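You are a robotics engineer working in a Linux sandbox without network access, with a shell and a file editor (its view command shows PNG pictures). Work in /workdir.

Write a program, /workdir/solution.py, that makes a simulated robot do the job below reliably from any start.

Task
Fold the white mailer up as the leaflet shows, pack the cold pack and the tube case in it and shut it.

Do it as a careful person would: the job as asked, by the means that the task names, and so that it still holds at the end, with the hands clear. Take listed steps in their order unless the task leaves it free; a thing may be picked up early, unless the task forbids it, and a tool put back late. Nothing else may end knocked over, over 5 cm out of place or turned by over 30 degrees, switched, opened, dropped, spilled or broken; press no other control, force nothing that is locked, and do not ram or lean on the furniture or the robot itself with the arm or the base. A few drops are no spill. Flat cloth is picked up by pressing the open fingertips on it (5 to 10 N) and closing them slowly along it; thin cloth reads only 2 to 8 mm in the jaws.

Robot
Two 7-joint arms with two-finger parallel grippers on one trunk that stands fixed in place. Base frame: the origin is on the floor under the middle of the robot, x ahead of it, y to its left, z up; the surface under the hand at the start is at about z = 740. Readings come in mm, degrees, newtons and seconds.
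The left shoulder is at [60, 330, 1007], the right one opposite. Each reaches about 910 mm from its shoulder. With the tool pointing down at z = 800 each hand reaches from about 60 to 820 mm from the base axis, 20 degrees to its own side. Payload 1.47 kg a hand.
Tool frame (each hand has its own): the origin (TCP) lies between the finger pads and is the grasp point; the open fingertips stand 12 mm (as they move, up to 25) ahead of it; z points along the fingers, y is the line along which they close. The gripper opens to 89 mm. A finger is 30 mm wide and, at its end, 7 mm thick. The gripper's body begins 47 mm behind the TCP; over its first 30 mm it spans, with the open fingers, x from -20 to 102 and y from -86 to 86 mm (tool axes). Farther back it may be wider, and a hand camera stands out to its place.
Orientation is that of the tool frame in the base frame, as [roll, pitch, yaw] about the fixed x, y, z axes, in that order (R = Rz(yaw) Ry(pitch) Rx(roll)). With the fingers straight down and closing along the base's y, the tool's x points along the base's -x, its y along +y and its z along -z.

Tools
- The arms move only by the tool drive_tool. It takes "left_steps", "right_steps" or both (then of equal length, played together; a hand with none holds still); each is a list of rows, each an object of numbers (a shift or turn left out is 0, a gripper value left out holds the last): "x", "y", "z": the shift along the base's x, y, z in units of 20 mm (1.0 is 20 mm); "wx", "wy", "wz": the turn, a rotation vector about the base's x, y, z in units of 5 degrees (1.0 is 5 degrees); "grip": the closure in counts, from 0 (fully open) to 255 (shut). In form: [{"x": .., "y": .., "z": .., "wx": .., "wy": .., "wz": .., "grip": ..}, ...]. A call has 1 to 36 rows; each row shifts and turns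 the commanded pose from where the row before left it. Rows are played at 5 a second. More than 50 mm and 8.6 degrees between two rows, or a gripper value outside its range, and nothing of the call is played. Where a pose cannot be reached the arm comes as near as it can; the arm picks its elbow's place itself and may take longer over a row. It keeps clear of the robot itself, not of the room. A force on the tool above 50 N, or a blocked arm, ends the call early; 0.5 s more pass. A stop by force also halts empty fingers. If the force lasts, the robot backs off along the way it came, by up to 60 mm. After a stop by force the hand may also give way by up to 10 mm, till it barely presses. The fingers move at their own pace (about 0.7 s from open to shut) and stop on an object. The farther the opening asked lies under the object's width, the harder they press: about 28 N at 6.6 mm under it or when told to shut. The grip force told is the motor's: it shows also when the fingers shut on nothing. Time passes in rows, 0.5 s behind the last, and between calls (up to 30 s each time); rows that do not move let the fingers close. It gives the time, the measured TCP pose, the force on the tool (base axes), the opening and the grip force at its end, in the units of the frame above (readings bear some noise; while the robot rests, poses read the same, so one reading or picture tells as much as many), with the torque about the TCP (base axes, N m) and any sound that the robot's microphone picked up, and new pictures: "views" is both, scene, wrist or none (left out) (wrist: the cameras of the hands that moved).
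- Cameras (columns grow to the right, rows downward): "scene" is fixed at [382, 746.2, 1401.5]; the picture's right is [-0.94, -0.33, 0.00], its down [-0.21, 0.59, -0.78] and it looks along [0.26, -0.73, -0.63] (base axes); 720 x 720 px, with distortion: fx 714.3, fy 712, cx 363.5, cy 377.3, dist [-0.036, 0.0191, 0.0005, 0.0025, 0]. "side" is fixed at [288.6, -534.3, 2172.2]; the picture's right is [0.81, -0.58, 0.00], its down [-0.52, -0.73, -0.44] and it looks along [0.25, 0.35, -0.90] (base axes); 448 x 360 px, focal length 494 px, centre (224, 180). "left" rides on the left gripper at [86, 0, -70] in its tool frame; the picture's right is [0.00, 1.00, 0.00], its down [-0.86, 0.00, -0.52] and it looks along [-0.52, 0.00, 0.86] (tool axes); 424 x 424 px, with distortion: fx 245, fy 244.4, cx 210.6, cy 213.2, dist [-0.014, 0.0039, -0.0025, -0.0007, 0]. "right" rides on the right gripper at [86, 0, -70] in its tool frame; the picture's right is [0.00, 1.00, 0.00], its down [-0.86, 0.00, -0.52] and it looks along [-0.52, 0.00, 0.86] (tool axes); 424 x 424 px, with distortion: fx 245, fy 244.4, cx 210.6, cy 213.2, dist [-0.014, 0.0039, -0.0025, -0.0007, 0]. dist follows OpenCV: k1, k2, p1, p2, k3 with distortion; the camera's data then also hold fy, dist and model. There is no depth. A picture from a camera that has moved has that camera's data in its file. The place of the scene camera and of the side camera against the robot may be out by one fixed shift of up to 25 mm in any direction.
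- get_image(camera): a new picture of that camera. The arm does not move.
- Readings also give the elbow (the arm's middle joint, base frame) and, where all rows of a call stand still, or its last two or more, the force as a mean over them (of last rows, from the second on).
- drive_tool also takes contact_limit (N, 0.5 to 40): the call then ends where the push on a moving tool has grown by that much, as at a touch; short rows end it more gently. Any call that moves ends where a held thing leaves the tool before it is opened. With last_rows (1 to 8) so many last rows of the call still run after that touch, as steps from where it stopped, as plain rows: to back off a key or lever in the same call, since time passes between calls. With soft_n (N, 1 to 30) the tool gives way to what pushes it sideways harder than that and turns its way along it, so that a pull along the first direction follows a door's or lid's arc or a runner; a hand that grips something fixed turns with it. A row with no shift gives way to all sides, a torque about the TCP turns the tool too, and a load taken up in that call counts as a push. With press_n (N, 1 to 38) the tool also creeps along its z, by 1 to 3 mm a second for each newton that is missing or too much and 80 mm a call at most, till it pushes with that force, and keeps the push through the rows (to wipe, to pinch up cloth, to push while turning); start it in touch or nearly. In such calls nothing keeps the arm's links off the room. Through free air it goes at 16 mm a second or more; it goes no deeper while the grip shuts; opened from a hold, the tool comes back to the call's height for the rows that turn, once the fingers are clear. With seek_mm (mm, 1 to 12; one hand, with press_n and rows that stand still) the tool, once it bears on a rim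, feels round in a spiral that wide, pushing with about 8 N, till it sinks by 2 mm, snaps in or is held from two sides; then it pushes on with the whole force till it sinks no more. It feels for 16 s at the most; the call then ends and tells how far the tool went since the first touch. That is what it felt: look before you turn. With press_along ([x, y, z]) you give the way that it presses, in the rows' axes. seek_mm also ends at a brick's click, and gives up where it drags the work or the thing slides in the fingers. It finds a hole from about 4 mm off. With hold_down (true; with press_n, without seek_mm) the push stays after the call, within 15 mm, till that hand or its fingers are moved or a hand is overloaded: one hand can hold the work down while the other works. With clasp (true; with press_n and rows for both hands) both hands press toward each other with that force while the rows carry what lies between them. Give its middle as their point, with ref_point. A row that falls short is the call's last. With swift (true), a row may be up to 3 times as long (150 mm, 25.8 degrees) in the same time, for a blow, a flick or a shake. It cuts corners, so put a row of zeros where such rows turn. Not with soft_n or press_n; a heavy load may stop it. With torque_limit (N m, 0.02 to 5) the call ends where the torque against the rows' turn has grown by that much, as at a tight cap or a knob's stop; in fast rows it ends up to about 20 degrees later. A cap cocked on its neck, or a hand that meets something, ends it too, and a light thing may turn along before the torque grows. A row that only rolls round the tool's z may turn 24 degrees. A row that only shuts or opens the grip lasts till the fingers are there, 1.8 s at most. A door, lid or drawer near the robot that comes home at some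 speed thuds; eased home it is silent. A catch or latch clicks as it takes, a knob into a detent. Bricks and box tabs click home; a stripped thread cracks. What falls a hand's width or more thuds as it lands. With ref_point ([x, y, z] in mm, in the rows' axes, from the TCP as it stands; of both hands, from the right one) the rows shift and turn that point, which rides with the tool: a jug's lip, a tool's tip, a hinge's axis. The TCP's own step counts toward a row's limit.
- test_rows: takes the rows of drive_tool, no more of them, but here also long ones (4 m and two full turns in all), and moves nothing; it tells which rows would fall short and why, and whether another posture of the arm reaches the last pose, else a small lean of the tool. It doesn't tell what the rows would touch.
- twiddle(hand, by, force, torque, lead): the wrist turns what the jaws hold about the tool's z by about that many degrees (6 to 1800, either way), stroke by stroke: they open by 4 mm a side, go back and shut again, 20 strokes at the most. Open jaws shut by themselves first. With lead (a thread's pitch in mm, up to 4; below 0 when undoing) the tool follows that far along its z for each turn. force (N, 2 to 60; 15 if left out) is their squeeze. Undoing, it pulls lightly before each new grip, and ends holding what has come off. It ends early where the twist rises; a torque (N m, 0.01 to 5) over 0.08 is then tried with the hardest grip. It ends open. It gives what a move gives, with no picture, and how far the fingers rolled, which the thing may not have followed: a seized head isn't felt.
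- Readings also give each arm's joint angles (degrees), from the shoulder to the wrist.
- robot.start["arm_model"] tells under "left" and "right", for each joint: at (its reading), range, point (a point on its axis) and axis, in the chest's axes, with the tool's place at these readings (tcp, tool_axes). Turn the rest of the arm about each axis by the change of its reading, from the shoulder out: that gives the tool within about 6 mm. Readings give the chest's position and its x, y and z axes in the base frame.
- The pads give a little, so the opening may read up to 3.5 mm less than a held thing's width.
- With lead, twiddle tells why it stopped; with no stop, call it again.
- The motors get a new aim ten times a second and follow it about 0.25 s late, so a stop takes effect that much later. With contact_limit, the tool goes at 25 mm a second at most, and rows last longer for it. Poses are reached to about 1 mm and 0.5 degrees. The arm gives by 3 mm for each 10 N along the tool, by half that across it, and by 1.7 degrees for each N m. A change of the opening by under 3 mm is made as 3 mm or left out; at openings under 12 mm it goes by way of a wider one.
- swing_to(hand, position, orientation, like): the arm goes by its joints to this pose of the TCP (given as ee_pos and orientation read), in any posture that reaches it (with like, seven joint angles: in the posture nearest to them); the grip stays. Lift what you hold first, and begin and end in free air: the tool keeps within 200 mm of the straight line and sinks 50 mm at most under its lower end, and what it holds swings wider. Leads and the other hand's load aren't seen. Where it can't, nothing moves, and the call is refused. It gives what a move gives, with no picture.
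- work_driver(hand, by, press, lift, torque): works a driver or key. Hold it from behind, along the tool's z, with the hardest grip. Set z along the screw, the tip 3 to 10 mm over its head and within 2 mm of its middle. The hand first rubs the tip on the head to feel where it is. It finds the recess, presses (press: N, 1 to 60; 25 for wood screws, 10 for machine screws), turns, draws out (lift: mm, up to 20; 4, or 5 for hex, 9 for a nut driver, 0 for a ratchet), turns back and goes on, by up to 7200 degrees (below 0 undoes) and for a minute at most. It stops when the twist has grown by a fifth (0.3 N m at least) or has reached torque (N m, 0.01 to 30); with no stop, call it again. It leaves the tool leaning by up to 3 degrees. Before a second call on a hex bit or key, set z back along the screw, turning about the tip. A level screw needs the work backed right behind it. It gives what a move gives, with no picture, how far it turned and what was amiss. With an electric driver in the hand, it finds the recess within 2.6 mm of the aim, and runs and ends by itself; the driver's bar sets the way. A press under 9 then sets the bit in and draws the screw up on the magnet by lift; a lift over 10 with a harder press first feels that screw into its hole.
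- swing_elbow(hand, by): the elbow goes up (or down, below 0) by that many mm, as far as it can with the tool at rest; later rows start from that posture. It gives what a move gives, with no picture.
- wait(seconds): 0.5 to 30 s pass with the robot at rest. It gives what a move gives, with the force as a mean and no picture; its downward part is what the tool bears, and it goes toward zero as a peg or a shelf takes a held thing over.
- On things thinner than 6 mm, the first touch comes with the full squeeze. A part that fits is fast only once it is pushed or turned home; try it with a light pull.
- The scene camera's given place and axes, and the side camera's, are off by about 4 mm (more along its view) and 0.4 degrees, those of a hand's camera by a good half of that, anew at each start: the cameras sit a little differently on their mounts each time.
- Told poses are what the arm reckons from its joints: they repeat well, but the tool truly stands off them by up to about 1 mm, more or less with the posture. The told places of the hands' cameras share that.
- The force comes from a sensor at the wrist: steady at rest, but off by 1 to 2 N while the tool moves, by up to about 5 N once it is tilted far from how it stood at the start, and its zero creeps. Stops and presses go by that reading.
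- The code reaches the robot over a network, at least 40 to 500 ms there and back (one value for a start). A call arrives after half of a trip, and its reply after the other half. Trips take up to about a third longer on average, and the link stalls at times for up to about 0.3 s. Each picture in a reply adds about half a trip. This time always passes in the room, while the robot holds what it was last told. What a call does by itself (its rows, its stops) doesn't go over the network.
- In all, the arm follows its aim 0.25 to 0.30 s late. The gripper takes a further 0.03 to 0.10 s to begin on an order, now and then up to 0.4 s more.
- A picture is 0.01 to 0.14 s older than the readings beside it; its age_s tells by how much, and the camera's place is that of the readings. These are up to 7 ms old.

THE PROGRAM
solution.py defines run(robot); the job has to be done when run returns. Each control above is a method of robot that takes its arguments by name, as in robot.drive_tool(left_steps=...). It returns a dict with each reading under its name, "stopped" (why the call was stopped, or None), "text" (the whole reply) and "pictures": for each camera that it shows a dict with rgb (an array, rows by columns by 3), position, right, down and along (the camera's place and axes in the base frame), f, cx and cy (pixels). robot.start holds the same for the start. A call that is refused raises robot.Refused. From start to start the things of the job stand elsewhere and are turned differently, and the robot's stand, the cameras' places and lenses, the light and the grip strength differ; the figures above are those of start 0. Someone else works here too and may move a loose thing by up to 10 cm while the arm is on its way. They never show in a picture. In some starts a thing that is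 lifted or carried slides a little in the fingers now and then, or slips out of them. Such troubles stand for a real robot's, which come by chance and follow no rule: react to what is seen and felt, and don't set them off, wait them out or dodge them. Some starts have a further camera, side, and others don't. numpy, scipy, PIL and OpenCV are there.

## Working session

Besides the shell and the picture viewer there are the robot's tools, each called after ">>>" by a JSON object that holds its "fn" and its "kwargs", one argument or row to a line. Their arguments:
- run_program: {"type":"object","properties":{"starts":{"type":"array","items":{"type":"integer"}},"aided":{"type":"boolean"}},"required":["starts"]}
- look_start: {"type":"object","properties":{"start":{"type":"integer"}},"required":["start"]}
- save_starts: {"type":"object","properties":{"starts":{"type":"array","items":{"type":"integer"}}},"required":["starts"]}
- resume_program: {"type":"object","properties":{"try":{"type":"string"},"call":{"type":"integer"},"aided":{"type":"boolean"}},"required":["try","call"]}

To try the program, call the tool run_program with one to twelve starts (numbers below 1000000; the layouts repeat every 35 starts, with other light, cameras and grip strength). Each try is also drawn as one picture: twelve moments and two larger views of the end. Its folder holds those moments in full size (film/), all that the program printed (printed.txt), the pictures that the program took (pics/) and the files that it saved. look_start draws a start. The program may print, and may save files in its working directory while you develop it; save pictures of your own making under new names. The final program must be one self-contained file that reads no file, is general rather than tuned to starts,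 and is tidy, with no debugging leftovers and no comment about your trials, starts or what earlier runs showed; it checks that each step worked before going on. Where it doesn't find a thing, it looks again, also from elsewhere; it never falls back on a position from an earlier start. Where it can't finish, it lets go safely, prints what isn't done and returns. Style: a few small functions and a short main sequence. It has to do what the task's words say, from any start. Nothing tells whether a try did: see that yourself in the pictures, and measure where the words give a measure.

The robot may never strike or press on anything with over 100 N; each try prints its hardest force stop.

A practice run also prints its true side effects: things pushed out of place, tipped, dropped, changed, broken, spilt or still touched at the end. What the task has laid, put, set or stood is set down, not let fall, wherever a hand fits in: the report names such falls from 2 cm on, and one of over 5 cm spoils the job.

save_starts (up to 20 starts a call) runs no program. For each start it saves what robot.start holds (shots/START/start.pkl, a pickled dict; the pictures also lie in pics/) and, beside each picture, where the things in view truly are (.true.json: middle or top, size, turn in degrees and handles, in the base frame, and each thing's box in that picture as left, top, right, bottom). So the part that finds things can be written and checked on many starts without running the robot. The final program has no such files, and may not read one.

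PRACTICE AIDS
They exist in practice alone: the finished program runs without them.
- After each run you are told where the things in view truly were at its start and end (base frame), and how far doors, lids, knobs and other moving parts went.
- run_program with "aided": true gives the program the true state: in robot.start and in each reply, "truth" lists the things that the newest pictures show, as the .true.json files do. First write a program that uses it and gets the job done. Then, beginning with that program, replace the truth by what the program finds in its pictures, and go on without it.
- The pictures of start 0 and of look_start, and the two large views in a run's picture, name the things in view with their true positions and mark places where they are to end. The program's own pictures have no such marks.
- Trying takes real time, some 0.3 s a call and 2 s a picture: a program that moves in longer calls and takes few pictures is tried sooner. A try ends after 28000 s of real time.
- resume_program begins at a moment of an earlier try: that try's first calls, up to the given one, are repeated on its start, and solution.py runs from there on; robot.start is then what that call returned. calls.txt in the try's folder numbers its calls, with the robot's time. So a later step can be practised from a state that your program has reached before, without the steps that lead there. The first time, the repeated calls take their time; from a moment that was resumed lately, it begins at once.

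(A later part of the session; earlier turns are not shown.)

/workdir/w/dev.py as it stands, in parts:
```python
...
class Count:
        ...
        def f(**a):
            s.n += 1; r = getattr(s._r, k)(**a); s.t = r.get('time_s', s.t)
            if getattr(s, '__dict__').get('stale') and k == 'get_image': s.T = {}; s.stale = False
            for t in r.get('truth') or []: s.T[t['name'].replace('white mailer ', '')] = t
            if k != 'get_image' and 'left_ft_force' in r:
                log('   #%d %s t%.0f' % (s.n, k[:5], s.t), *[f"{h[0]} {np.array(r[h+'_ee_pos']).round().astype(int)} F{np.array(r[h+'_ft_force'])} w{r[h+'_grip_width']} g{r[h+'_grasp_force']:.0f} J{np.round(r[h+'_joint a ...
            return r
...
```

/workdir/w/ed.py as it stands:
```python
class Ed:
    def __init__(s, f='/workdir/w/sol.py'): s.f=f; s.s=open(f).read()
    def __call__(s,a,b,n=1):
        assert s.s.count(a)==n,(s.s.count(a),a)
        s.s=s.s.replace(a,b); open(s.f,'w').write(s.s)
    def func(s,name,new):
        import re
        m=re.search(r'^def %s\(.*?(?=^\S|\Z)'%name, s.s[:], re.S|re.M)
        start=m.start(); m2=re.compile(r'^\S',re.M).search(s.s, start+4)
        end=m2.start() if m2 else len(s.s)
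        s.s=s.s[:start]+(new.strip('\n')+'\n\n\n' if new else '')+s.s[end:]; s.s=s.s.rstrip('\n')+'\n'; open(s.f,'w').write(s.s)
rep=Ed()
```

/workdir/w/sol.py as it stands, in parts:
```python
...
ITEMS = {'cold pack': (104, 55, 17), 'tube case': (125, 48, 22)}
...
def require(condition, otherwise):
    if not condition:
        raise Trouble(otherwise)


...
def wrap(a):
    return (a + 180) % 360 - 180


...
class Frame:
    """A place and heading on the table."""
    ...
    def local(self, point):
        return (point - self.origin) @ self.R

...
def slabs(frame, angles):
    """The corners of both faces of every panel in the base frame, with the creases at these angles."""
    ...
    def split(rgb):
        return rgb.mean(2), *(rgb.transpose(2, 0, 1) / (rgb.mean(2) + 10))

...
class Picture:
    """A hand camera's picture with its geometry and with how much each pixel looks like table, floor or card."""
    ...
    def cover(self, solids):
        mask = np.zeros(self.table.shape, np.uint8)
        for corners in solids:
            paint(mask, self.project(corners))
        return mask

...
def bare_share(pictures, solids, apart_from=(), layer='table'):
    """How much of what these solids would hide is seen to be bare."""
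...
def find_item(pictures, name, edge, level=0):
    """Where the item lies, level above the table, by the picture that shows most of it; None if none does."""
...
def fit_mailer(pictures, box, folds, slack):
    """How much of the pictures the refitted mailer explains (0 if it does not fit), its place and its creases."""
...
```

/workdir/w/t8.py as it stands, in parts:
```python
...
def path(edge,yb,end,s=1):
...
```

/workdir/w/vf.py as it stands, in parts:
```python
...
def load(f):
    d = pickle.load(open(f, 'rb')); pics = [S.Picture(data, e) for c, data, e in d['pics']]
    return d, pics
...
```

View /workdir/w/m.png

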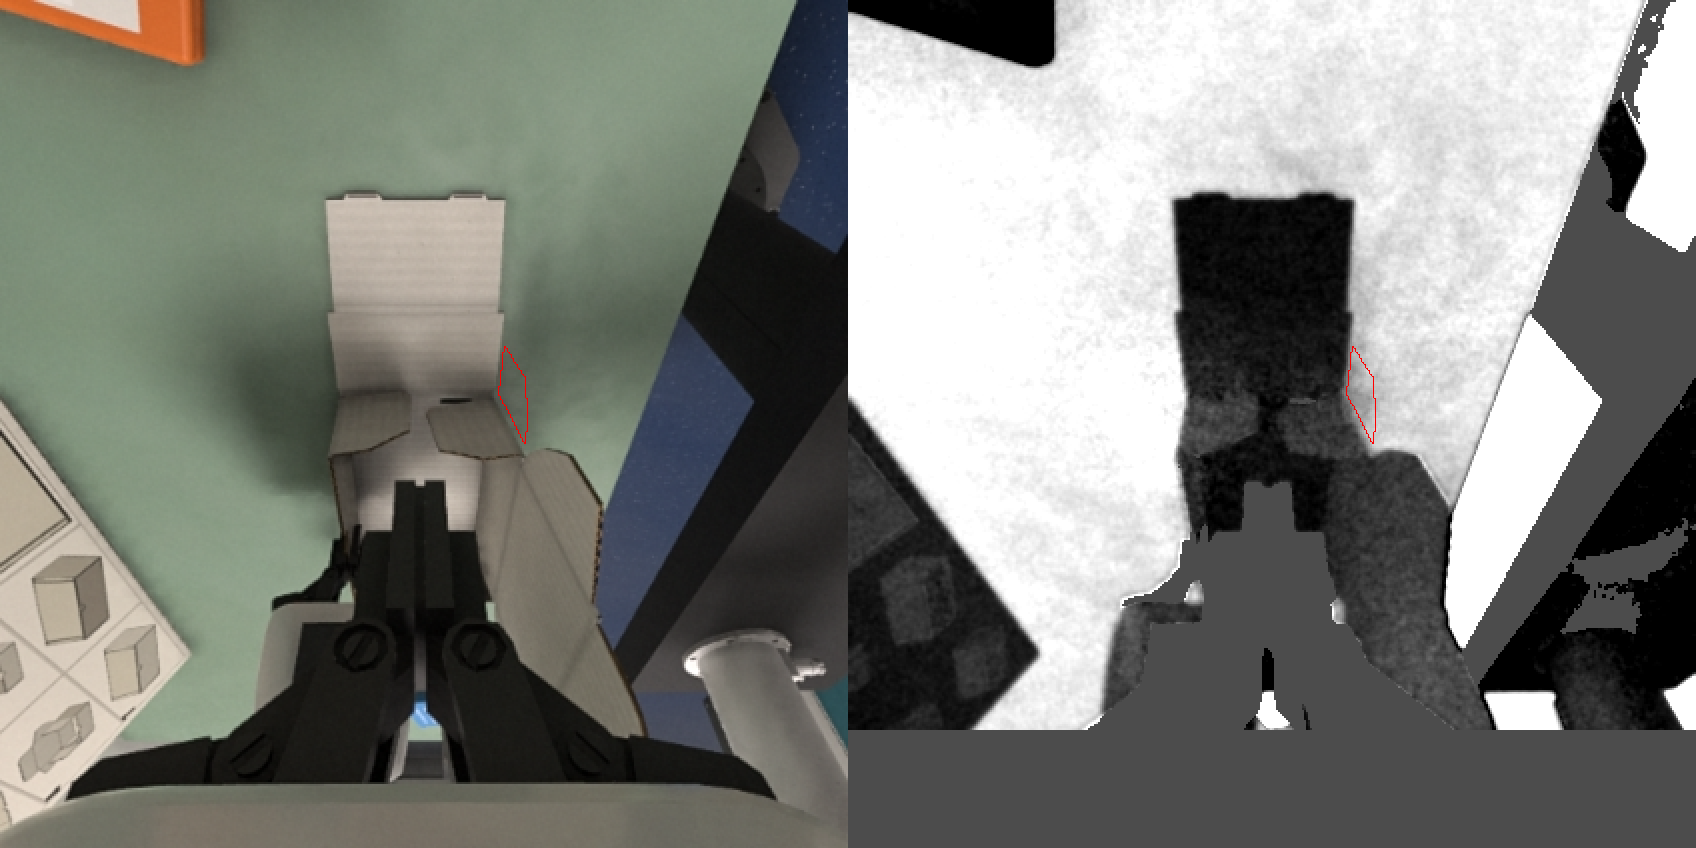

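```bash
cd /workdir; cat > w/t10.py <<'E'
import sys, pickle, glob; sys.path.insert(0,'/workdir/w')
import numpy as np, cv2, sol as S
from multiprocessing import Pool
def one(f):
    d=pickle.load(open(f,'rb')); T=d['truth']; m=T.get('white mailer')
    if not m or len(d['pics'])!=1: return []
    if d['folds']['left outer wall'][0] or d['folds']['right outer wall'][0]: return []
    P=[S.Picture(p[1],p[2]) for p in d['pics']]
    sc,box,ang=S.fit_mailer(P,S.Frame(*d['box']),d['folds'],d['slack'])
    if not sc: return []
    side='left' if P[0].position[1]>0 else 'right'; out=[]
    for e in ('front','back'):
        name=f'{side} {e} ear'; folded=ang[name]>45
        st=S.slabs(box,{**ang,name:0 if folded else ang[name]})[list(S.PANELS).index(name)]; al=S.slabs(box,{**ang,name:90})
        p=P[0]; inside = cv2.erode(p.cover([st]), np.ones((3, 3))) > cv2.dilate(p.cover(al), np.ones((3, 3)))
        g=np.nan_to_num(p.ground[inside])
        if g.size>20: out.append((folded,f.split('/')[1],e,g.size,[round(float((g>t).mean()),2) for t in (.4,.5,.6,.7)],round(float(np.median(g)),2)))
    return out
fs=sorted(glob.glob('runs/06[4-9]*/fit*_4.pkl')+glob.glob('runs/07*/fit*_4.pkl'))
R=sum(Pool(4).map(one,fs),[])
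for fo in (True,False):
    r=sorted([x for x in R if x[0]==fo],key=lambda x:x[-1],reverse=not fo); print(fo,len(r))
    for x in r[:12]: print(x)
E
python3 w/t10.py; grep -h "  past" runs/06[6-9]*/log.txt runs/07*/log.txt | awk '{print $2,$3,$4,$(NF-3),$(NF-2),$NF}' | sort -k5,5n | awk '$5<0.8' | head -60
```

```text
True 166
(np.True_, '066_start14', 'back', 449, [0.29, 0.26, 0.26, 0.24], 0.25)
(np.True_, '066_start14', 'back', 428, [0.3, 0.28, 0.27, 0.25], 0.25)
(np.True_, '066_start14', 'back', 410, [0.29, 0.28, 0.27, 0.26], 0.25)
(np.True_, '066_start14', 'back', 311, [0.34, 0.31, 0.3, 0.29], 0.26)
(np.True_, '066_start14', 'back', 327, [0.34, 0.32, 0.3, 0.29], 0.27)
(np.True_, '066_start14', 'back', 419, [0.29, 0.28, 0.26, 0.26], 0.27)
(np.True_, '066_start14', 'back', 302, [0.34, 0.32, 0.31, 0.3], 0.27)
(np.True_, '076_start92', 'back', 293, [1.0, 1.0, 0.8, 0.27], 0.64)
(np.True_, '076_start92', 'back', 286, [1.0, 1.0, 0.76, 0.2], 0.64)
(np.True_, '076_start92', 'back', 280, [1.0, 1.0, 0.8, 0.19], 0.64)
(np.True_, '076_start92', 'back', 312, [1.0, 1.0, 0.79, 0.3], 0.65)
(np.True_, '076_start92', 'back', 277, [1.0, 1.0, 0.83, 0.2], 0.65)
False 66
(np.False_, '076_start90', 'back', 548, [0.08, 0.03, 0.01, 0.01], 0.26)
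(np.False_, '076_start72', 'back', 529, [0.02, 0.01, 0.01, 0.0], 0.24)
(np.False_, '068_start14', 'back', 535, [0.04, 0.02, 0.01, 0.0], 0.23)
(np.False_, '076_start103', 'back', 532, [0.04, 0.02, 0.01, 0.01], 0.23)
(np.False_, '066_start9', 'back', 549, [0.02, 0.01, 0.0, 0.0], 0.22)
(np.False_, '069_start54', 'back', 573, [0.03, 0.01, 0.01, 0.0], 0.22)
(np.False_, '076_start74', 'back', 567, [0.02, 0.01, 0.01, 0.01], 0.22)
(np.False_, '076_start84', 'back', 576, [0.04, 0.02, 0.01, 0.01], 0.2)
(np.False_, '076_start98', 'back', 576, [0.03, 0.02, 0.01, 0.01], 0.2)
(np.False_, '069_start54', 'front', 345, [0.03, 0.01, 0.0, 0.0], 0.19)
(np.False_, '076_start104', 'back', 585, [0.04, 0.02, 0.01, 0.0], 0.19)
(np.False_, '076_start92', 'back', 528, [0.02, 0.01, 0.0, 0.0], 0.19)
right back ear 0 0.24 None
right back ear 0 0.25 None
right back ear 0 0.25 None
right back ear 0 0.26 None
right back ear 0 0.33 96.8
right back ear 0 0.38 96.4
right back ear 0 0.39 91.5
right back ear 0 0.41 97.2
right back ear 0 0.43 95.9
right back ear 0 0.48 94.3
left wing 65 65 0.50 None
left wing 65 65 0.50 None
left wing 65 65 0.52 None
front wall 60 60 0.68 82.2
left wing 72 72 0.69 None
left wing 65 65 0.70 None
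right back ear 0 0.70 89.8
left wing 72 72 0.72 None
left wing 72 72 0.75 None
left wing 72 72 0.75 None
right back ear 0 0.75 92.1
right back ear 0 0.78 91.5
right wing 72 72 0.78 None
right back ear 0 0.79 92.1
```

```bash
cd /workdir; rm -f w/extra_drop.py; mv w/extra.py w/extra_drop.py; cd w; python3 - <<'E'
from ed import rep
rep.func('bare_share', '''def bare_share(pictures, solids, apart_from=(), layer='table', least=0.7):
    """How much of what these solids would hide is seen to be bare."""
    shown = []
    for p in pictures:
        inside = cv2.erode(p.cover(solids), np.ones((3, 3))) > cv2.dilate(p.cover(apart_from), np.ones((3, 3)))
        shown.append(getattr(p, layer)[inside] > least)
    shown = np.concatenate(shown)
    return shown.sum() / max(shown.size, 30)
''')
rep('''    require(bare_share(pictures, [stopped], slabs(job.box, job.angles), 'ground') > share, f'the {name} is not folded')
''','''    bare = bare_share(pictures, [stopped], slabs(job.box, job.angles), 'ground', 0.5)
    require(bare > share, f'the {name} is not folded')
''')
E
cd ..; python3 - <<'E'
import glob,pickle,sys,numpy as np
sys.path.insert(0,'w'); import sol as S
for r in sorted(glob.glob('runs/06[689]*')+glob.glob('runs/076*')):
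    fits=sorted(glob.glob(r+'/fit*.pkl'))
    for f in sorted(glob.glob(r+'/item*.pkl')):
        d=pickle.load(open(f,'rb')); t=d['truth']
        if d['level'] and t:
            n=int(f[-7:-4]); ff=[x for x in fits if int(x.split('fit')[-1][:3])<n][-1]; m=pickle.load(open(ff,'rb'))['truth'].get('white mailer')
            if not m: continue
            b=S.Frame(m['centre'][0],m['centre'][1],m['yaw']); l=b.local(np.array(t['centre'],float))
            if abs(l[0])<90 and abs(l[1])<54:
                it=S.find_item([S.Picture(p[1],p[2]) for p in d['pics']],d['name'],d['edge'],d['level'])
                print(r[5:],d['name'],l.round(),round(S.wrap(2*(t['yaw']-m['yaw']))/2),t['tilt'], it and b.local(it.origin).round())
E
```

```text
066_start13 cold pack [-3. -1. 11.] -1 0 [-1. -1.  0.]
066_start13 tube case [-0. -3. 31.] 1 0 [ 0. -2.  0.]
066_start20 cold pack [ 4. -3. 11.] -1 0 [-1. -3.  0.]
066_start20 tube case [ 2. -2. 31.] 0 0 [ 3. -2.  0.]
066_start24 cold pack [-1. -4. 11.] 1 0 [ 2. -4.  0.]
066_start24 tube case [ 0. -2. 31.] 1 0 [ 2. -1.  0.]
066_start27 cold pack [ 6. -4. 11.] 0 0 [ 1. -5.  0.]
066_start27 tube case [ 1. -4. 31.] 0 0 [ 2. -3.  0.]
068_start12 cold pack [-3. -6. 11.] -1 0 [ 2. -7.  0.]
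068_start12 tube case [-1. -3. 31.] 0 0 [ 3. -4.  0.]
068_start14 cold pack [-4. -6. 11.] 0 0 [-3. -6.  0.]
068_start14 tube case [ 2. -4. 31.] 0 0 [ 2. -4.  0.]
068_start18 cold pack [ 3. -4. 11.] 0 0 [ 1. -5.  0.]
068_start18 tube case [ 0. -4. 31.] -1 0 [ 3. -3.  0.]
068_start21 cold pack [ 4. -4. 11.] 0 0 [-2. -4.  0.]
068_start21 tube case [ 1. -3. 31.] 0 0 [-1. -2.  0.]
068_start34 cold pack [ 5. -4. 11.] 0 0 [ 0. -4.  0.]
068_start34 tube case [ 1. -3. 31.] 0 0 [ 1. -2.  0.]
068_start8 cold pack [-4. -5. 11.] 1 0 [-0. -7.  0.]
068_start8 tube case [ 0. -4. 31.] 0 0 [ 2. -4.  0.]
069_start35 cold pack [-7. -6. 11.] 0 0 [-4. -7.  0.]
069_start35 tube case [ 1. -4. 31.] 0 0 [ 0. -4.  0.]
069_start36 cold pack [ 4. -5. 11.] -1 0 [ 0. -7.  0.]
069_start36 tube case [ 1. -5. 31.] 0 0 [ 2. -5.  0.]
069_start38 cold pack [-3. -5. 11.] 0 0 [-1. -4.  0.]
069_start38 tube case [ 2. -3. 31.] 0 0 [ 3. -3.  0.]
069_start40 cold pack [-5. -6. 11.] -1 0 [-0. -6.  0.]
069_start40 tube case [ 1. -2. 31.] 0 0 [ 5. -2.  0.]
069_start42 cold pack [ 6. -4. 11.] 1 0 [ 2. -4.  0.]
069_start42 tube case [ 0. -2. 31.] -1 0 [ 3. -2.  0.]
069_start44 cold pack [ 6. -5. 11.] 0 0 [ 2. -6.  0.]
069_start44 tube case [ 1. -5. 31.] 0 0 [ 3. -4.  0.]
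069_start45 cold pack [ 3. -5. 11.] 0 0 [-1. -7.  0.]
069_start45 tube case [-2. -5. 31.] 0 0 [-1. -7.  0.]
069_start46 cold pack [-3. -4. 11.] 1 0 [-1. -5.  0.]
069_start46 tube case [-1. -3. 31.] 1 0 [ 0. -2.  0.]
069_start50 cold pack [ 5. -5. 11.] 2 0 [-1. -5.  0.]
069_start50 tube case [ 1. -2. 31.] 0 0 [ 2. -2.  0.]
069_start54 cold pack [-4. -5. 11.] 0 0 [-3. -5.  0.]
069_start54 tube case [-1. -3. 31.] 0 0 [-0. -2.  0.]
076_start103 cold pack [ 4. -3. 11.] 0 0 [-1. -4.  0.]
076_start103 tube case [-7. 10. 31.] 18 180 [-6. 10.  0.]
076_start72 cold pack [13. 21. 11.] -1 180 [16. 20.  0.]
076_start72 tube case [-14. -53.  75.] 0 0 [-12. -57.   0.]
076_start72 tube case [ 2. -4. 31.] 0 180 [ 2. -2.  0.]
076_start84 cold pack [-4. -6. 11.] 0 180 [-0. -7.  0.]
076_start84 tube case [ -9. -22.  31.] 4 0 [ -9. -22.   0.]
076_start84 tube case [ 1. -4. 31.] 0 0 [ 1. -5.  0.]
076_start90 cold pack [21. 14. 11.] 2 180 [13. 14.  0.]
076_start90 tube case [ 1. -5. 31.] 0 0 [ 2. -4.  0.]
076_start98 cold pack [ 14. -10.  11.] -4 180 [ 15. -10.   0.]
076_start98 tube case [-0. -3. 31.] 0 0 [ 1. -3.  0.]
```

```bash
cd /workdir/w; python3 - <<'E'
from ed import rep
rep("return np.abs(u).max() > 80 or v.min() < -48", "return np.abs(u).max() > ITEMS[name][0] / 2 + 11 or v.min() < -48")
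E
cd ..; python3 w/lint.py w/sol.py; cp w/sol.py w/sol_v6.py; cp w/sol.py solution.py; python3 -c "import solution"
```

```text
unused run
```

>>> {"fn": "run_program", "kwargs": {
  "starts": [105,106,107,108,109,110,111,112,113,114,115,116]
}}

```text
start 105: the program ran to its end; ended at 757 s after 362 calls; force stops 0; side effects: none; picture: runs/077_start105/film.png
truly, at the start (base frame, mm): white mailer middle [611.0, 19.0, 741.0], turned -121.0 degrees; cold pack middle [626.0, 385.0, 748.0], turned -86.0 degrees; white mailer inside top [614.0, 17.0, 743.0], turned -121.0 degrees; tube case middle [694.0, -342.0, 751.0], turned 102.0 degrees; white mailer left front ear middle [596.0, 160.0, 741.0], turned to -0.0 degrees (shut 90.0, open 0.0); white mailer left wall top middle [692.0, 157.0, 741.0], turned to 0.0 degrees (shut 90.0, open 0.0); white mailer left inner wall middle [710.0, 186.0, 741.0], turned to 0.0 degrees (shut 90.0, open 0.0); white mailer left outer wall middle [674.0, 127.0, 741.0], turned to -0.0 degrees (shut 90.0, open 0.0); white mailer front wall middle [538.0, 62.0, 741.0], turned to 0.0 degrees (shut 90.0, open 0.0); white mailer left back ear middle [741.0, 74.0, 741.0], turned to 0.0 degrees (shut 90.0, open 0.0); white mailer back wall middle [685.0, -25.0, 741.0], turned to -0.0 degrees (shut 90.0, open 0.0); white mailer left lid wing middle [810.0, 23.0, 741.0], turned to 0.0 degrees (shut 90.0, open 0.0); white mailer right front ear middle [481.0, -36.0, 741.0], turned to -0.0 degrees (shut 90.0, open 0.0); white mailer right outer wall middle [547.0, -89.0, 741.0], turned to -0.0 degrees (shut 90.0, open 0.0); white mailer lid middle [757.0, -67.0, 741.0], turned to -0.0 degrees (shut 90.0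, open 0.0); white mailer right back ear middle [625.0, -122.0, 741.0], turned to 0.0 degrees (shut 90.0, open 0.0)
truly, at the end (base frame, mm): white mailer middle [527.0, 1.0, 741.0], turned 90.0 degrees; cold pack middle [532.0, -3.0, 751.0], turned -90.0 degrees; white mailer inside top [523.0, 1.0, 743.0], turned 90.0 degrees; tube case middle [530.0, 2.0, 771.0], turned 90.0 degrees; white mailer left wall top middle [526.0, -90.0, 805.0], turned to 80.4 degrees (shut 90.0, open 0.0); white mailer right wall top middle [528.0, 91.0, 805.0], turned to 80.3 degrees (shut 90.0, open 0.0); white mailer left lid wing middle [525.0, -79.0, 779.0], turned to 95.8 degrees (shut 90.0, open 0.0); white mailer left back ear middle [497.0, -89.0, 771.0], turned to 89.5 degrees (shut 90.0, open 0.0); white mailer right lid wing middle [526.0, 83.0, 779.0], turned to 89.1 degrees (shut 90.0, open 0.0); white mailer right back ear middle [498.0, 91.0, 771.0], turned to 89.5 degrees (shut 90.0, open 0.0); white mailer left outer wall middle [526.0, -93.0, 773.0], turned to 89.6 degrees (shut 90.0, open 0.0); white mailer left inner wall middle [526.0, -86.0, 775.0], turned to 98.8 degrees (shut 90.0, open 0.0); white mailer right outer wall middle [528.0, 94.0, 773.0], turned to 89.6 degrees (shut 90.0, open 0.0); white mailer right inner wall middle [527.0, 87.0, 775.0], turned to 98.9 degrees (shut 90.0, open 0.0); white mailer lid middle [527.0, 1.0, 802.0], turned to 91.3 degrees (shut 90.0, open 0.0); white mailer left front ear middle [557.0, -90.0, 772.0], turned to 89.5 degrees (shut 90.0, open 0.0)
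truly, parts that move: white mailer left front ear turns from 90 (shut) to 0 (open) degrees: -0 at the start, -6.8 to 161.2 on the way, 89.5 at the end; white mailer left wall top turns from 90 (shut) to 0 (open) degrees: 0 at the start, 0 to 98.7 on the way, 80.4 at the end; white mailer left inner wall turns from 90 (shut) to 0 (open) degrees: 0 at the start, 0 to 109.9 on the way, 98.8 at the end; white mailer left outer wall turns from 90 (shut) to 0 (open) degrees: -0 at the start, -0 to 90.3 on the way, 89.6 at the end; white mailer front wall turns from 90 (shut) to 0 (open) degrees: 0 at the start, 0 to 138.1 on the way, 89.2 at the end; white mailer left back ear turns from 90 (shut) to 0 (open) degrees: 0 at the start, -24.3 to 166.9 on the way, 89.5 at the end; white mailer back wall turns from 90 (shut) to 0 (open) degrees: -0 at the start, -0.1 to 145 on the way, 91.2 at the end; white mailer left lid wing turns from 90 (shut) to 0 (open) degrees: 0 at the start, 0 to 172 on the way, 95.8 at the end
pack: stopped in row 9 (left hand): the held thing left the tool; the commanded pose is now the measured one
pack: the cold pack is not under the hand
The mailer is folded, packed and shut.

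start 106: the program ran to its end; ended at 682 s after 310 calls; force stops 0; side effects: none; picture: runs/077_start106/film.png
truly, at the start (base frame, mm): white mailer middle [579.0, 51.0, 741.0], turned -106.0 degrees; cold pack middle [712.0, 316.0, 748.0], turned -44.0 degrees; white mailer inside top [583.0, 49.0, 743.0], turned -106.0 degrees; tube case middle [606.0, -307.0, 751.0], turned -138.0 degrees; white mailer right inner wall middle [526.0, -136.0, 741.0], turned to 0.0 degrees (shut 90.0, open 0.0); white mailer right wall top middle [535.0, -103.0, 741.0], turned to 0.0 degrees (shut 90.0, open 0.0); white mailer right front ear middle [467.0, -36.0, 741.0], turned to -0.0 degrees (shut 90.0, open 0.0); white mailer right outer wall middle [545.0, -70.0, 741.0], turned to -0.0 degrees (shut 90.0, open 0.0); white mailer right back ear middle [629.0, -82.0, 741.0], turned to 0.0 degrees (shut 90.0, open 0.0); white mailer front wall middle [497.0, 74.0, 741.0], turned to 0.0 degrees (shut 90.0, open 0.0); white mailer right lid wing middle [713.0, -97.0, 741.0], turned to 0.0 degrees (shut 90.0, open 0.0); white mailer back wall middle [661.0, 27.0, 741.0], turned to -0.0 degrees (shut 90.0, open 0.0)
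truly, at the end (base frame, mm): white mailer middle [473.0, 3.0, 741.0], turned 90.0 degrees; cold pack middle [479.0, 5.0, 751.0], turned 89.0 degrees; white mailer inside top [469.0, 3.0, 743.0], turned 90.0 degrees; tube case middle [477.0, 2.0, 771.0], turned 91.0 degrees; white mailer right wall top middle [472.0, 93.0, 805.0], turned to 81.2 degrees (shut 90.0, open 0.0); white mailer left wall top middle [474.0, -87.0, 805.0], turned to 80.5 degrees (shut 90.0, open 0.0); white mailer right lid wing middle [471.0, 85.0, 779.0], turned to 89.1 degrees (shut 90.0, open 0.0); white mailer right back ear middle [443.0, 93.0, 771.0], turned to 89.5 degrees (shut 90.0, open 0.0); white mailer left back ear middle [444.0, -87.0, 771.0], turned to 89.5 degrees (shut 90.0, open 0.0); white mailer left lid wing middle [473.0, -77.0, 779.0], turned to 96.1 degrees (shut 90.0, open 0.0); white mailer right outer wall middle [472.0, 96.0, 773.0], turned to 89.6 degrees (shut 90.0, open 0.0); white mailer right inner wall middle [472.0, 89.0, 775.0], turned to 98.1 degrees (shut 90.0, open 0.0); white mailer left outer wall middle [474.0, -91.0, 773.0], turned to 89.6 degrees (shut 90.0, open 0.0); white mailer left inner wall middle [474.0, -84.0, 775.0], turned to 98.7 degrees (shut 90.0, open 0.0); white mailer right front ear middle [503.0, 93.0, 772.0], turned to 89.5 degrees (shut 90.0, open 0.0); white mailer lid middle [473.0, 3.0, 802.0], turned to 91.3 degrees (shut 90.0, open 0.0)
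truly, parts that move: white mailer right inner wall turns from 90 (shut) to 0 (open) degrees: 0 at the start, 0 to 108.3 on the way, 98.1 at the end; white mailer right wall top turns from 90 (shut) to 0 (open) degrees: 0 at the start, 0 to 98.9 on the way, 81.2 at the end; white mailer right front ear turns from 90 (shut) to 0 (open) degrees: -0 at the start, -7 to 159.6 on the way, 89.5 at the end; white mailer right outer wall turns from 90 (shut) to 0 (open) degrees: -0 at the start, -0.4 to 90.4 on the way, 89.6 at the end; white mailer right back ear turns from 90 (shut) to 0 (open) degrees: 0 at the start, -26.4 to 164.7 on the way, 89.5 at the end; white mailer front wall turns from 90 (shut) to 0 (open) degrees: 0 at the start, 0 to 138.2 on the way, 89.2 at the end; white mailer right lid wing turns from 90 (shut) to 0 (open) degrees: 0 at the start, -7.4 to 172 on the way, 89.1 at the end; white mailer back wall turns from 90 (shut) to 0 (open) degrees: -0 at the start, -0.1 to 145.8 on the way, 91.2 at the end
The mailer is folded, packed and shut.

start 107: the program ran to its end; ended at 715 s after 325 calls; force stops 0; side effects: none; picture: runs/077_start107/film.png
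truly, at the start (base frame, mm): white mailer middle [548.0, -116.0, 741.0], turned 146.0 degrees; cold pack middle [652.0, 297.0, 748.0], turned -84.0 degrees; white mailer inside top [546.0, -119.0, 743.0], turned 146.0 degrees; tube case middle [652.0, -489.0, 751.0], turned -12.0 degrees; white mailer lid middle [452.0, -255.0, 741.0], turned to -0.0 degrees (shut 90.0, open 0.0); white mailer tuck flap middle [407.0, -321.0, 741.0], turned to -0.0 degrees (shut 90.0, open 0.0); white mailer back wall middle [499.0, -186.0, 741.0], turned to -0.0 degrees (shut 90.0, open 0.0); white mailer right lid wing middle [365.0, -196.0, 741.0], turned to 0.0 degrees (shut 90.0, open 0.0); white mailer left lid wing middle [539.0, -315.0, 741.0], turned to 0.0 degrees (shut 90.0, open 0.0); white mailer right back ear middle [407.0, -121.0, 741.0], turned to 0.0 degrees (shut 90.0, open 0.0); white mailer left back ear middle [594.0, -249.0, 741.0], turned to 0.0 degrees (shut 90.0, open 0.0); white mailer right front ear middle [502.0, 18.0, 741.0], turned to -0.0 degrees (shut 90.0, open 0.0); white mailer right inner wall middle [388.0, -6.0, 741.0], turned to -0.0 degrees (shut 90.0, open 0.0); white mailer right wall top middle [416.0, -25.0, 741.0], turned to -0.0 degrees (shut 90.0, open 0.0); white mailer right outer wall middle [445.0, -45.0, 741.0], turned to -0.0 degrees (shut 90.0, open 0.0); white mailer left outer wall middle [651.0, -186.0, 741.0], turned to -0.0 degrees (shut 90.0, open 0.0)
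truly, at the end (base frame, mm): white mailer middle [476.0, -1.0, 741.0], turned 91.0 degrees; cold pack middle [481.0, -4.0, 751.0], turned -89.0 degrees; white mailer inside top [472.0, -1.0, 743.0], turned 91.0 degrees; tube case middle [479.0, -1.0, 771.0], turned -89.0 degrees; white mailer right wall top middle [475.0, 89.0, 805.0], turned to 80.5 degrees (shut 90.0, open 0.0); white mailer left wall top middle [477.0, -91.0, 805.0], turned to 80.1 degrees (shut 90.0, open 0.0); white mailer right lid wing middle [474.0, 81.0, 779.0], turned to 89.1 degrees (shut 90.0, open 0.0); white mailer right back ear middle [445.0, 89.0, 771.0], turned to 89.5 degrees (shut 90.0, open 0.0); white mailer left back ear middle [447.0, -91.0, 771.0], turned to 89.5 degrees (shut 90.0, open 0.0); white mailer left lid wing middle [475.0, -81.0, 779.0], turned to 96.3 degrees (shut 90.0, open 0.0); white mailer right outer wall middle [475.0, 92.0, 773.0], turned to 89.6 degrees (shut 90.0, open 0.0); white mailer right inner wall middle [475.0, 85.0, 775.0], turned to 98.7 degrees (shut 90.0, open 0.0); white mailer left outer wall middle [477.0, -95.0, 773.0], turned to 89.6 degrees (shut 90.0, open 0.0); white mailer left inner wall middle [477.0, -88.0, 775.0], turned to 99.2 degrees (shut 90.0, open 0.0); white mailer right front ear middle [505.0, 89.0, 772.0], turned to 89.5 degrees (shut 90.0, open 0.0); white mailer lid middle [475.0, -1.0, 802.0], turned to 91.3 degrees (shut 90.0, open 0.0)
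truly, parts that move: white mailer lid turns from 90 (shut) to 0 (open) degrees: -0 at the start, -34.6 to 91.3 on the way, 91.3 at the end; white mailer tuck flap turns from 90 (shut) to 0 (open) degrees: -0 at the start, -0 to 120.4 on the way, 88.3 at the end; white mailer back wall turns from 90 (shut) to 0 (open) degrees: -0 at the start, -0.1 to 145.6 on the way, 91.2 at the end; white mailer right lid wing turns from 90 (shut) to 0 (open) degrees: 0 at the start, -6.9 to 172 on the way, 89.1 at the end; white mailer left lid wing turns from 90 (shut) to 0 (open) degrees: 0 at the start, 0 to 172 on the way, 96.3 at the end; white mailer right back ear turns from 90 (shut) to 0 (open) degrees: 0 at the start, -25.7 to 168 on the way, 89.5 at the end; white mailer left back ear turns from 90 (shut) to 0 (open) degrees: 0 at the start, -25.7 to 168.2 on the way, 89.5 at the end; white mailer right front ear turns from 90 (shut) to 0 (open) degrees: -0 at the start, -6.3 to 160.7 on the way, 89.5 at the end
pack: the cold pack is not under the hand
The mailer is folded, packed and shut.

start 108: the program ran to its end; ended at 705 s after 341 calls; force stops 0; side effects: none; picture: runs/077_start108/film.png
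truly, at the start (base frame, mm): white mailer middle [531.0, 42.0, 741.0], turned -79.0 degrees; cold pack middle [664.0, 307.0, 748.0], turned -65.0 degrees; white mailer inside top [535.0, 43.0, 743.0], turned -79.0 degrees; tube case middle [711.0, -303.0, 751.0], turned -125.0 degrees; white mailer left inner wall middle [492.0, 233.0, 741.0], turned to 0.0 degrees (shut 90.0, open 0.0); white mailer left wall top middle [499.0, 199.0, 741.0], turned to 0.0 degrees (shut 90.0, open 0.0); white mailer left outer wall middle [506.0, 165.0, 741.0], turned to -0.0 degrees (shut 90.0, open 0.0); white mailer left front ear middle [426.0, 137.0, 741.0], turned to -0.0 degrees (shut 90.0, open 0.0); white mailer left back ear middle [591.0, 170.0, 741.0], turned to 0.0 degrees (shut 90.0, open 0.0); white mailer left lid wing middle [676.0, 179.0, 741.0], turned to 0.0 degrees (shut 90.0, open 0.0); white mailer front wall middle [447.0, 25.0, 741.0], turned to 0.0 degrees (shut 90.0, open 0.0); white mailer back wall middle [615.0, 59.0, 741.0], turned to -0.0 degrees (shut 90.0, open 0.0); white mailer lid middle [697.0, 76.0, 741.0], turned to -0.0 degrees (shut 90.0, open 0.0); white mailer right front ear middle [471.0, -86.0, 741.0], turned to -0.0 degrees (shut 90.0, open 0.0); white mailer right outer wall middle [555.0, -80.0, 741.0], turned to -0.0 degrees (shut 90.0, open 0.0); white mailer right back ear middle [636.0, -53.0, 741.0], turned to 0.0 degrees (shut 90.0, open 0.0)
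truly, at the end (base frame, mm): white mailer middle [482.0, -3.0, 741.0], turned 89.0 degrees; cold pack middle [487.0, -3.0, 751.0], turned -91.0 degrees; white mailer inside top [478.0, -2.0, 743.0], turned 89.0 degrees; tube case middle [485.0, -2.0, 771.0], turned -91.0 degrees; white mailer left wall top middle [480.0, -93.0, 805.0], turned to 80.8 degrees (shut 90.0, open 0.0); white mailer right wall top middle [483.0, 88.0, 805.0], turned to 81.1 degrees (shut 90.0, open 0.0); white mailer left lid wing middle [479.0, -85.0, 779.0], turned to 89.1 degrees (shut 90.0, open 0.0); white mailer left back ear middle [450.0, -92.0, 771.0], turned to 89.5 degrees (shut 90.0, open 0.0); white mailer right lid wing middle [482.0, 77.0, 779.0], turned to 95.9 degrees (shut 90.0, open 0.0); white mailer right back ear middle [454.0, 88.0, 771.0], turned to 89.5 degrees (shut 90.0, open 0.0); white mailer left outer wall middle [480.0, -96.0, 773.0], turned to 89.6 degrees (shut 90.0, open 0.0); white mailer left inner wall middle [480.0, -89.0, 775.0], turned to 98.4 degrees (shut 90.0, open 0.0); white mailer right outer wall middle [483.0, 91.0, 773.0], turned to 89.6 degrees (shut 90.0, open 0.0); white mailer right inner wall middle [483.0, 84.0, 775.0], turned to 98.2 degrees (shut 90.0, open 0.0); white mailer left front ear middle [510.0, -93.0, 772.0], turned to 89.5 degrees (shut 90.0, open 0.0); white mailer lid middle [481.0, -3.0, 802.0], turned to 91.3 degrees (shut 90.0, open 0.0)
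truly, parts that move: white mailer left inner wall turns from 90 (shut) to 0 (open) degrees: 0 at the start, 0 to 108 on the way, 98.4 at the end; white mailer left wall top turns from 90 (shut) to 0 (open) degrees: 0 at the start, 0 to 99.3 on the way, 80.8 at the end; white mailer left outer wall turns from 90 (shut) to 0 (open) degrees: -0 at the start, -0.3 to 90.3 on the way, 89.6 at the end; white mailer left front ear turns from 90 (shut) to 0 (open) degrees: -0 at the start, -5.6 to 161.3 on the way, 89.5 at the end; white mailer left back ear turns from 90 (shut) to 0 (open) degrees: 0 at the start, -27 to 164.1 on the way, 89.5 at the end; white mailer left lid wing turns from 90 (shut) to 0 (open) degrees: 0 at the start, -8 to 172 on the way, 89.1 at the end; white mailer front wall turns from 90 (shut) to 0 (open) degrees: 0 at the start, 0 to 137.5 on the way, 89.2 at the end; white mailer back wall turns from 90 (shut) to 0 (open) degrees: -0 at the start, -0.1 to 146.1 on the way, 91.2 at the end
set_aside: the cold pack is not under the hand
The mailer is folded, packed and shut.

start 109: the program ran to its end; ended at 730 s after 349 calls; force stops 1, the hardest at 50 N; side effects: none; picture: runs/077_start109/film.png
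truly, at the start (base frame, mm): white mailer middle [406.0, -47.0, 741.0], turned -76.0 degrees; cold pack middle [601.0, 326.0, 748.0], turned 172.0 degrees; white mailer inside top [410.0, -46.0, 743.0], turned -76.0 degrees; tube case middle [483.0, -349.0, 751.0], turned -6.0 degrees; white mailer right wall top middle [446.0, -201.0, 741.0], turned to 0.0 degrees (shut 90.0, open 0.0); white mailer right outer wall middle [437.0, -168.0, 741.0], turned to -0.0 degrees (shut 90.0, open 0.0); white mailer right inner wall middle [454.0, -235.0, 741.0], turned to 0.0 degrees (shut 90.0, open 0.0); white mailer right front ear middle [353.0, -178.0, 741.0], turned to -0.0 degrees (shut 90.0, open 0.0); white mailer left back ear middle [459.0, 85.0, 741.0], turned to 0.0 degrees (shut 90.0, open 0.0); white mailer left inner wall middle [357.0, 141.0, 741.0], turned to 0.0 degrees (shut 90.0, open 0.0); white mailer left wall top middle [366.0, 108.0, 741.0], turned to 0.0 degrees (shut 90.0, open 0.0); white mailer right back ear middle [516.0, -136.0, 741.0], turned to 0.0 degrees (shut 90.0, open 0.0); white mailer left outer wall middle [375.0, 74.0, 741.0], turned to -0.0 degrees (shut 90.0, open 0.0); white mailer left lid wing middle [544.0, 98.0, 741.0], turned to 0.0 degrees (shut 90.0, open 0.0); white mailer front wall middle [323.0, -68.0, 741.0], turned to 0.0 degrees (shut 90.0, open 0.0); white mailer back wall middle [489.0, -25.0, 741.0], turned to -0.0 degrees (shut 90.0, open 0.0)
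truly, at the end (base frame, mm): white mailer middle [464.0, 3.0, 741.0], turned 91.0 degrees; cold pack middle [469.0, -1.0, 751.0], turned -90.0 degrees; white mailer inside top [460.0, 3.0, 743.0], turned 91.0 degrees; white mailer right wall top middle [463.0, 93.0, 805.0], turned to 80.1 degrees (shut 90.0, open 0.0); white mailer left wall top middle [465.0, -87.0, 805.0], turned to 80.8 degrees (shut 90.0, open 0.0); white mailer left lid wing middle [464.0, -79.0, 779.0], turned to 89.1 degrees (shut 90.0, open 0.0); white mailer right lid wing middle [462.0, 83.0, 779.0], turned to 95.8 degrees (shut 90.0, open 0.0); white mailer left back ear middle [436.0, -88.0, 771.0], turned to 89.5 degrees (shut 90.0, open 0.0); white mailer right back ear middle [433.0, 93.0, 771.0], turned to 89.5 degrees (shut 90.0, open 0.0); white mailer right outer wall middle [462.0, 96.0, 773.0], turned to 89.6 degrees (shut 90.0, open 0.0); white mailer right inner wall middle [463.0, 89.0, 775.0], turned to 99.2 degrees (shut 90.0, open 0.0); white mailer left outer wall middle [465.0, -91.0, 773.0], turned to 89.6 degrees (shut 90.0, open 0.0); white mailer left inner wall middle [465.0, -83.0, 775.0], turned to 98.5 degrees (shut 90.0, open 0.0); white mailer right front ear middle [493.0, 93.0, 772.0], turned to 89.5 degrees (shut 90.0, open 0.0); white mailer lid middle [464.0, 3.0, 802.0], turned to 91.3 degrees (shut 90.0, open 0.0); white mailer left front ear middle [496.0, -87.0, 772.0], turned to 89.5 degrees (shut 90.0, open 0.0)
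truly, parts that move: white mailer right wall top turns from 90 (shut) to 0 (open) degrees: 0 at the start, 0 to 99.2 on the way, 80.1 at the end; white mailer right outer wall turns from 90 (shut) to 0 (open) degrees: -0 at the start, -0 to 90.4 on the way, 89.6 at the end; white mailer right inner wall turns from 90 (shut) to 0 (open) degrees: 0 at the start, 0 to 109.5 on the way, 99.2 at the end; white mailer right front ear turns from 90 (shut) to 0 (open) degrees: -0 at the start, -6.2 to 161.6 on the way, 89.5 at the end; white mailer left back ear turns from 90 (shut) to 0 (open) degrees: 0 at the start, -28.8 to 170.8 on the way, 89.5 at the end; white mailer left inner wall turns from 90 (shut) to 0 (open) degrees: 0 at the start, 0 to 108.8 on the way, 98.5 at the end; white mailer left wall top turns from 90 (shut) to 0 (open) degrees: 0 at the start, 0 to 99.2 on the way, 80.8 at the end; white mailer right back ear turns from 90 (shut) to 0 (open) degrees: 0 at the start, -28.8 to 166.5 on the way, 89.5 at the end
raise_back_wall: stopped in row 17 (right hand): the force on the tool passed its limit at 50 N (the readings are from after the stop); the commanded pose is now the measured one
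The mailer is folded, packed and shut.

start 110: the program ran to its end; ended at 748 s after 333 calls; force stops 0; side effects: none; picture: runs/077_start110/film.png
truly, at the start (base frame, mm): white mailer middle [650.0, 33.0, 741.0], turned 43.0 degrees; cold pack middle [618.0, 392.0, 748.0], turned -128.0 degrees; white mailer inside top [647.0, 36.0, 743.0], turned 43.0 degrees; tube case middle [654.0, -267.0, 751.0], turned -60.0 degrees; white mailer tuck flap middle [481.0, 217.0, 741.0], turned to -0.0 degrees (shut 90.0, open 0.0); white mailer lid middle [535.0, 158.0, 741.0], turned to -0.0 degrees (shut 90.0, open 0.0); white mailer right lid wing middle [612.0, 229.0, 741.0], turned to 0.0 degrees (shut 90.0, open 0.0); white mailer left lid wing middle [458.0, 87.0, 741.0], turned to 0.0 degrees (shut 90.0, open 0.0); white mailer left front ear middle [623.0, -106.0, 741.0], turned to -0.0 degrees (shut 90.0, open 0.0); white mailer back wall middle [592.0, 96.0, 741.0], turned to -0.0 degrees (shut 90.0, open 0.0); white mailer left inner wall middle [507.0, -98.0, 741.0], turned to 0.0 degrees (shut 90.0, open 0.0); white mailer left wall top middle [533.0, -75.0, 741.0], turned to 0.0 degrees (shut 90.0, open 0.0); white mailer right back ear middle [676.0, 172.0, 741.0], turned to 0.0 degrees (shut 90.0, open 0.0); white mailer left back ear middle [509.0, 18.0, 741.0], turned to 0.0 degrees (shut 90.0, open 0.0); white mailer left outer wall middle [558.0, -52.0, 741.0], turned to -0.0 degrees (shut 90.0, open 0.0); white mailer front wall middle [708.0, -29.0, 741.0], turned to 0.0 degrees (shut 90.0, open 0.0)
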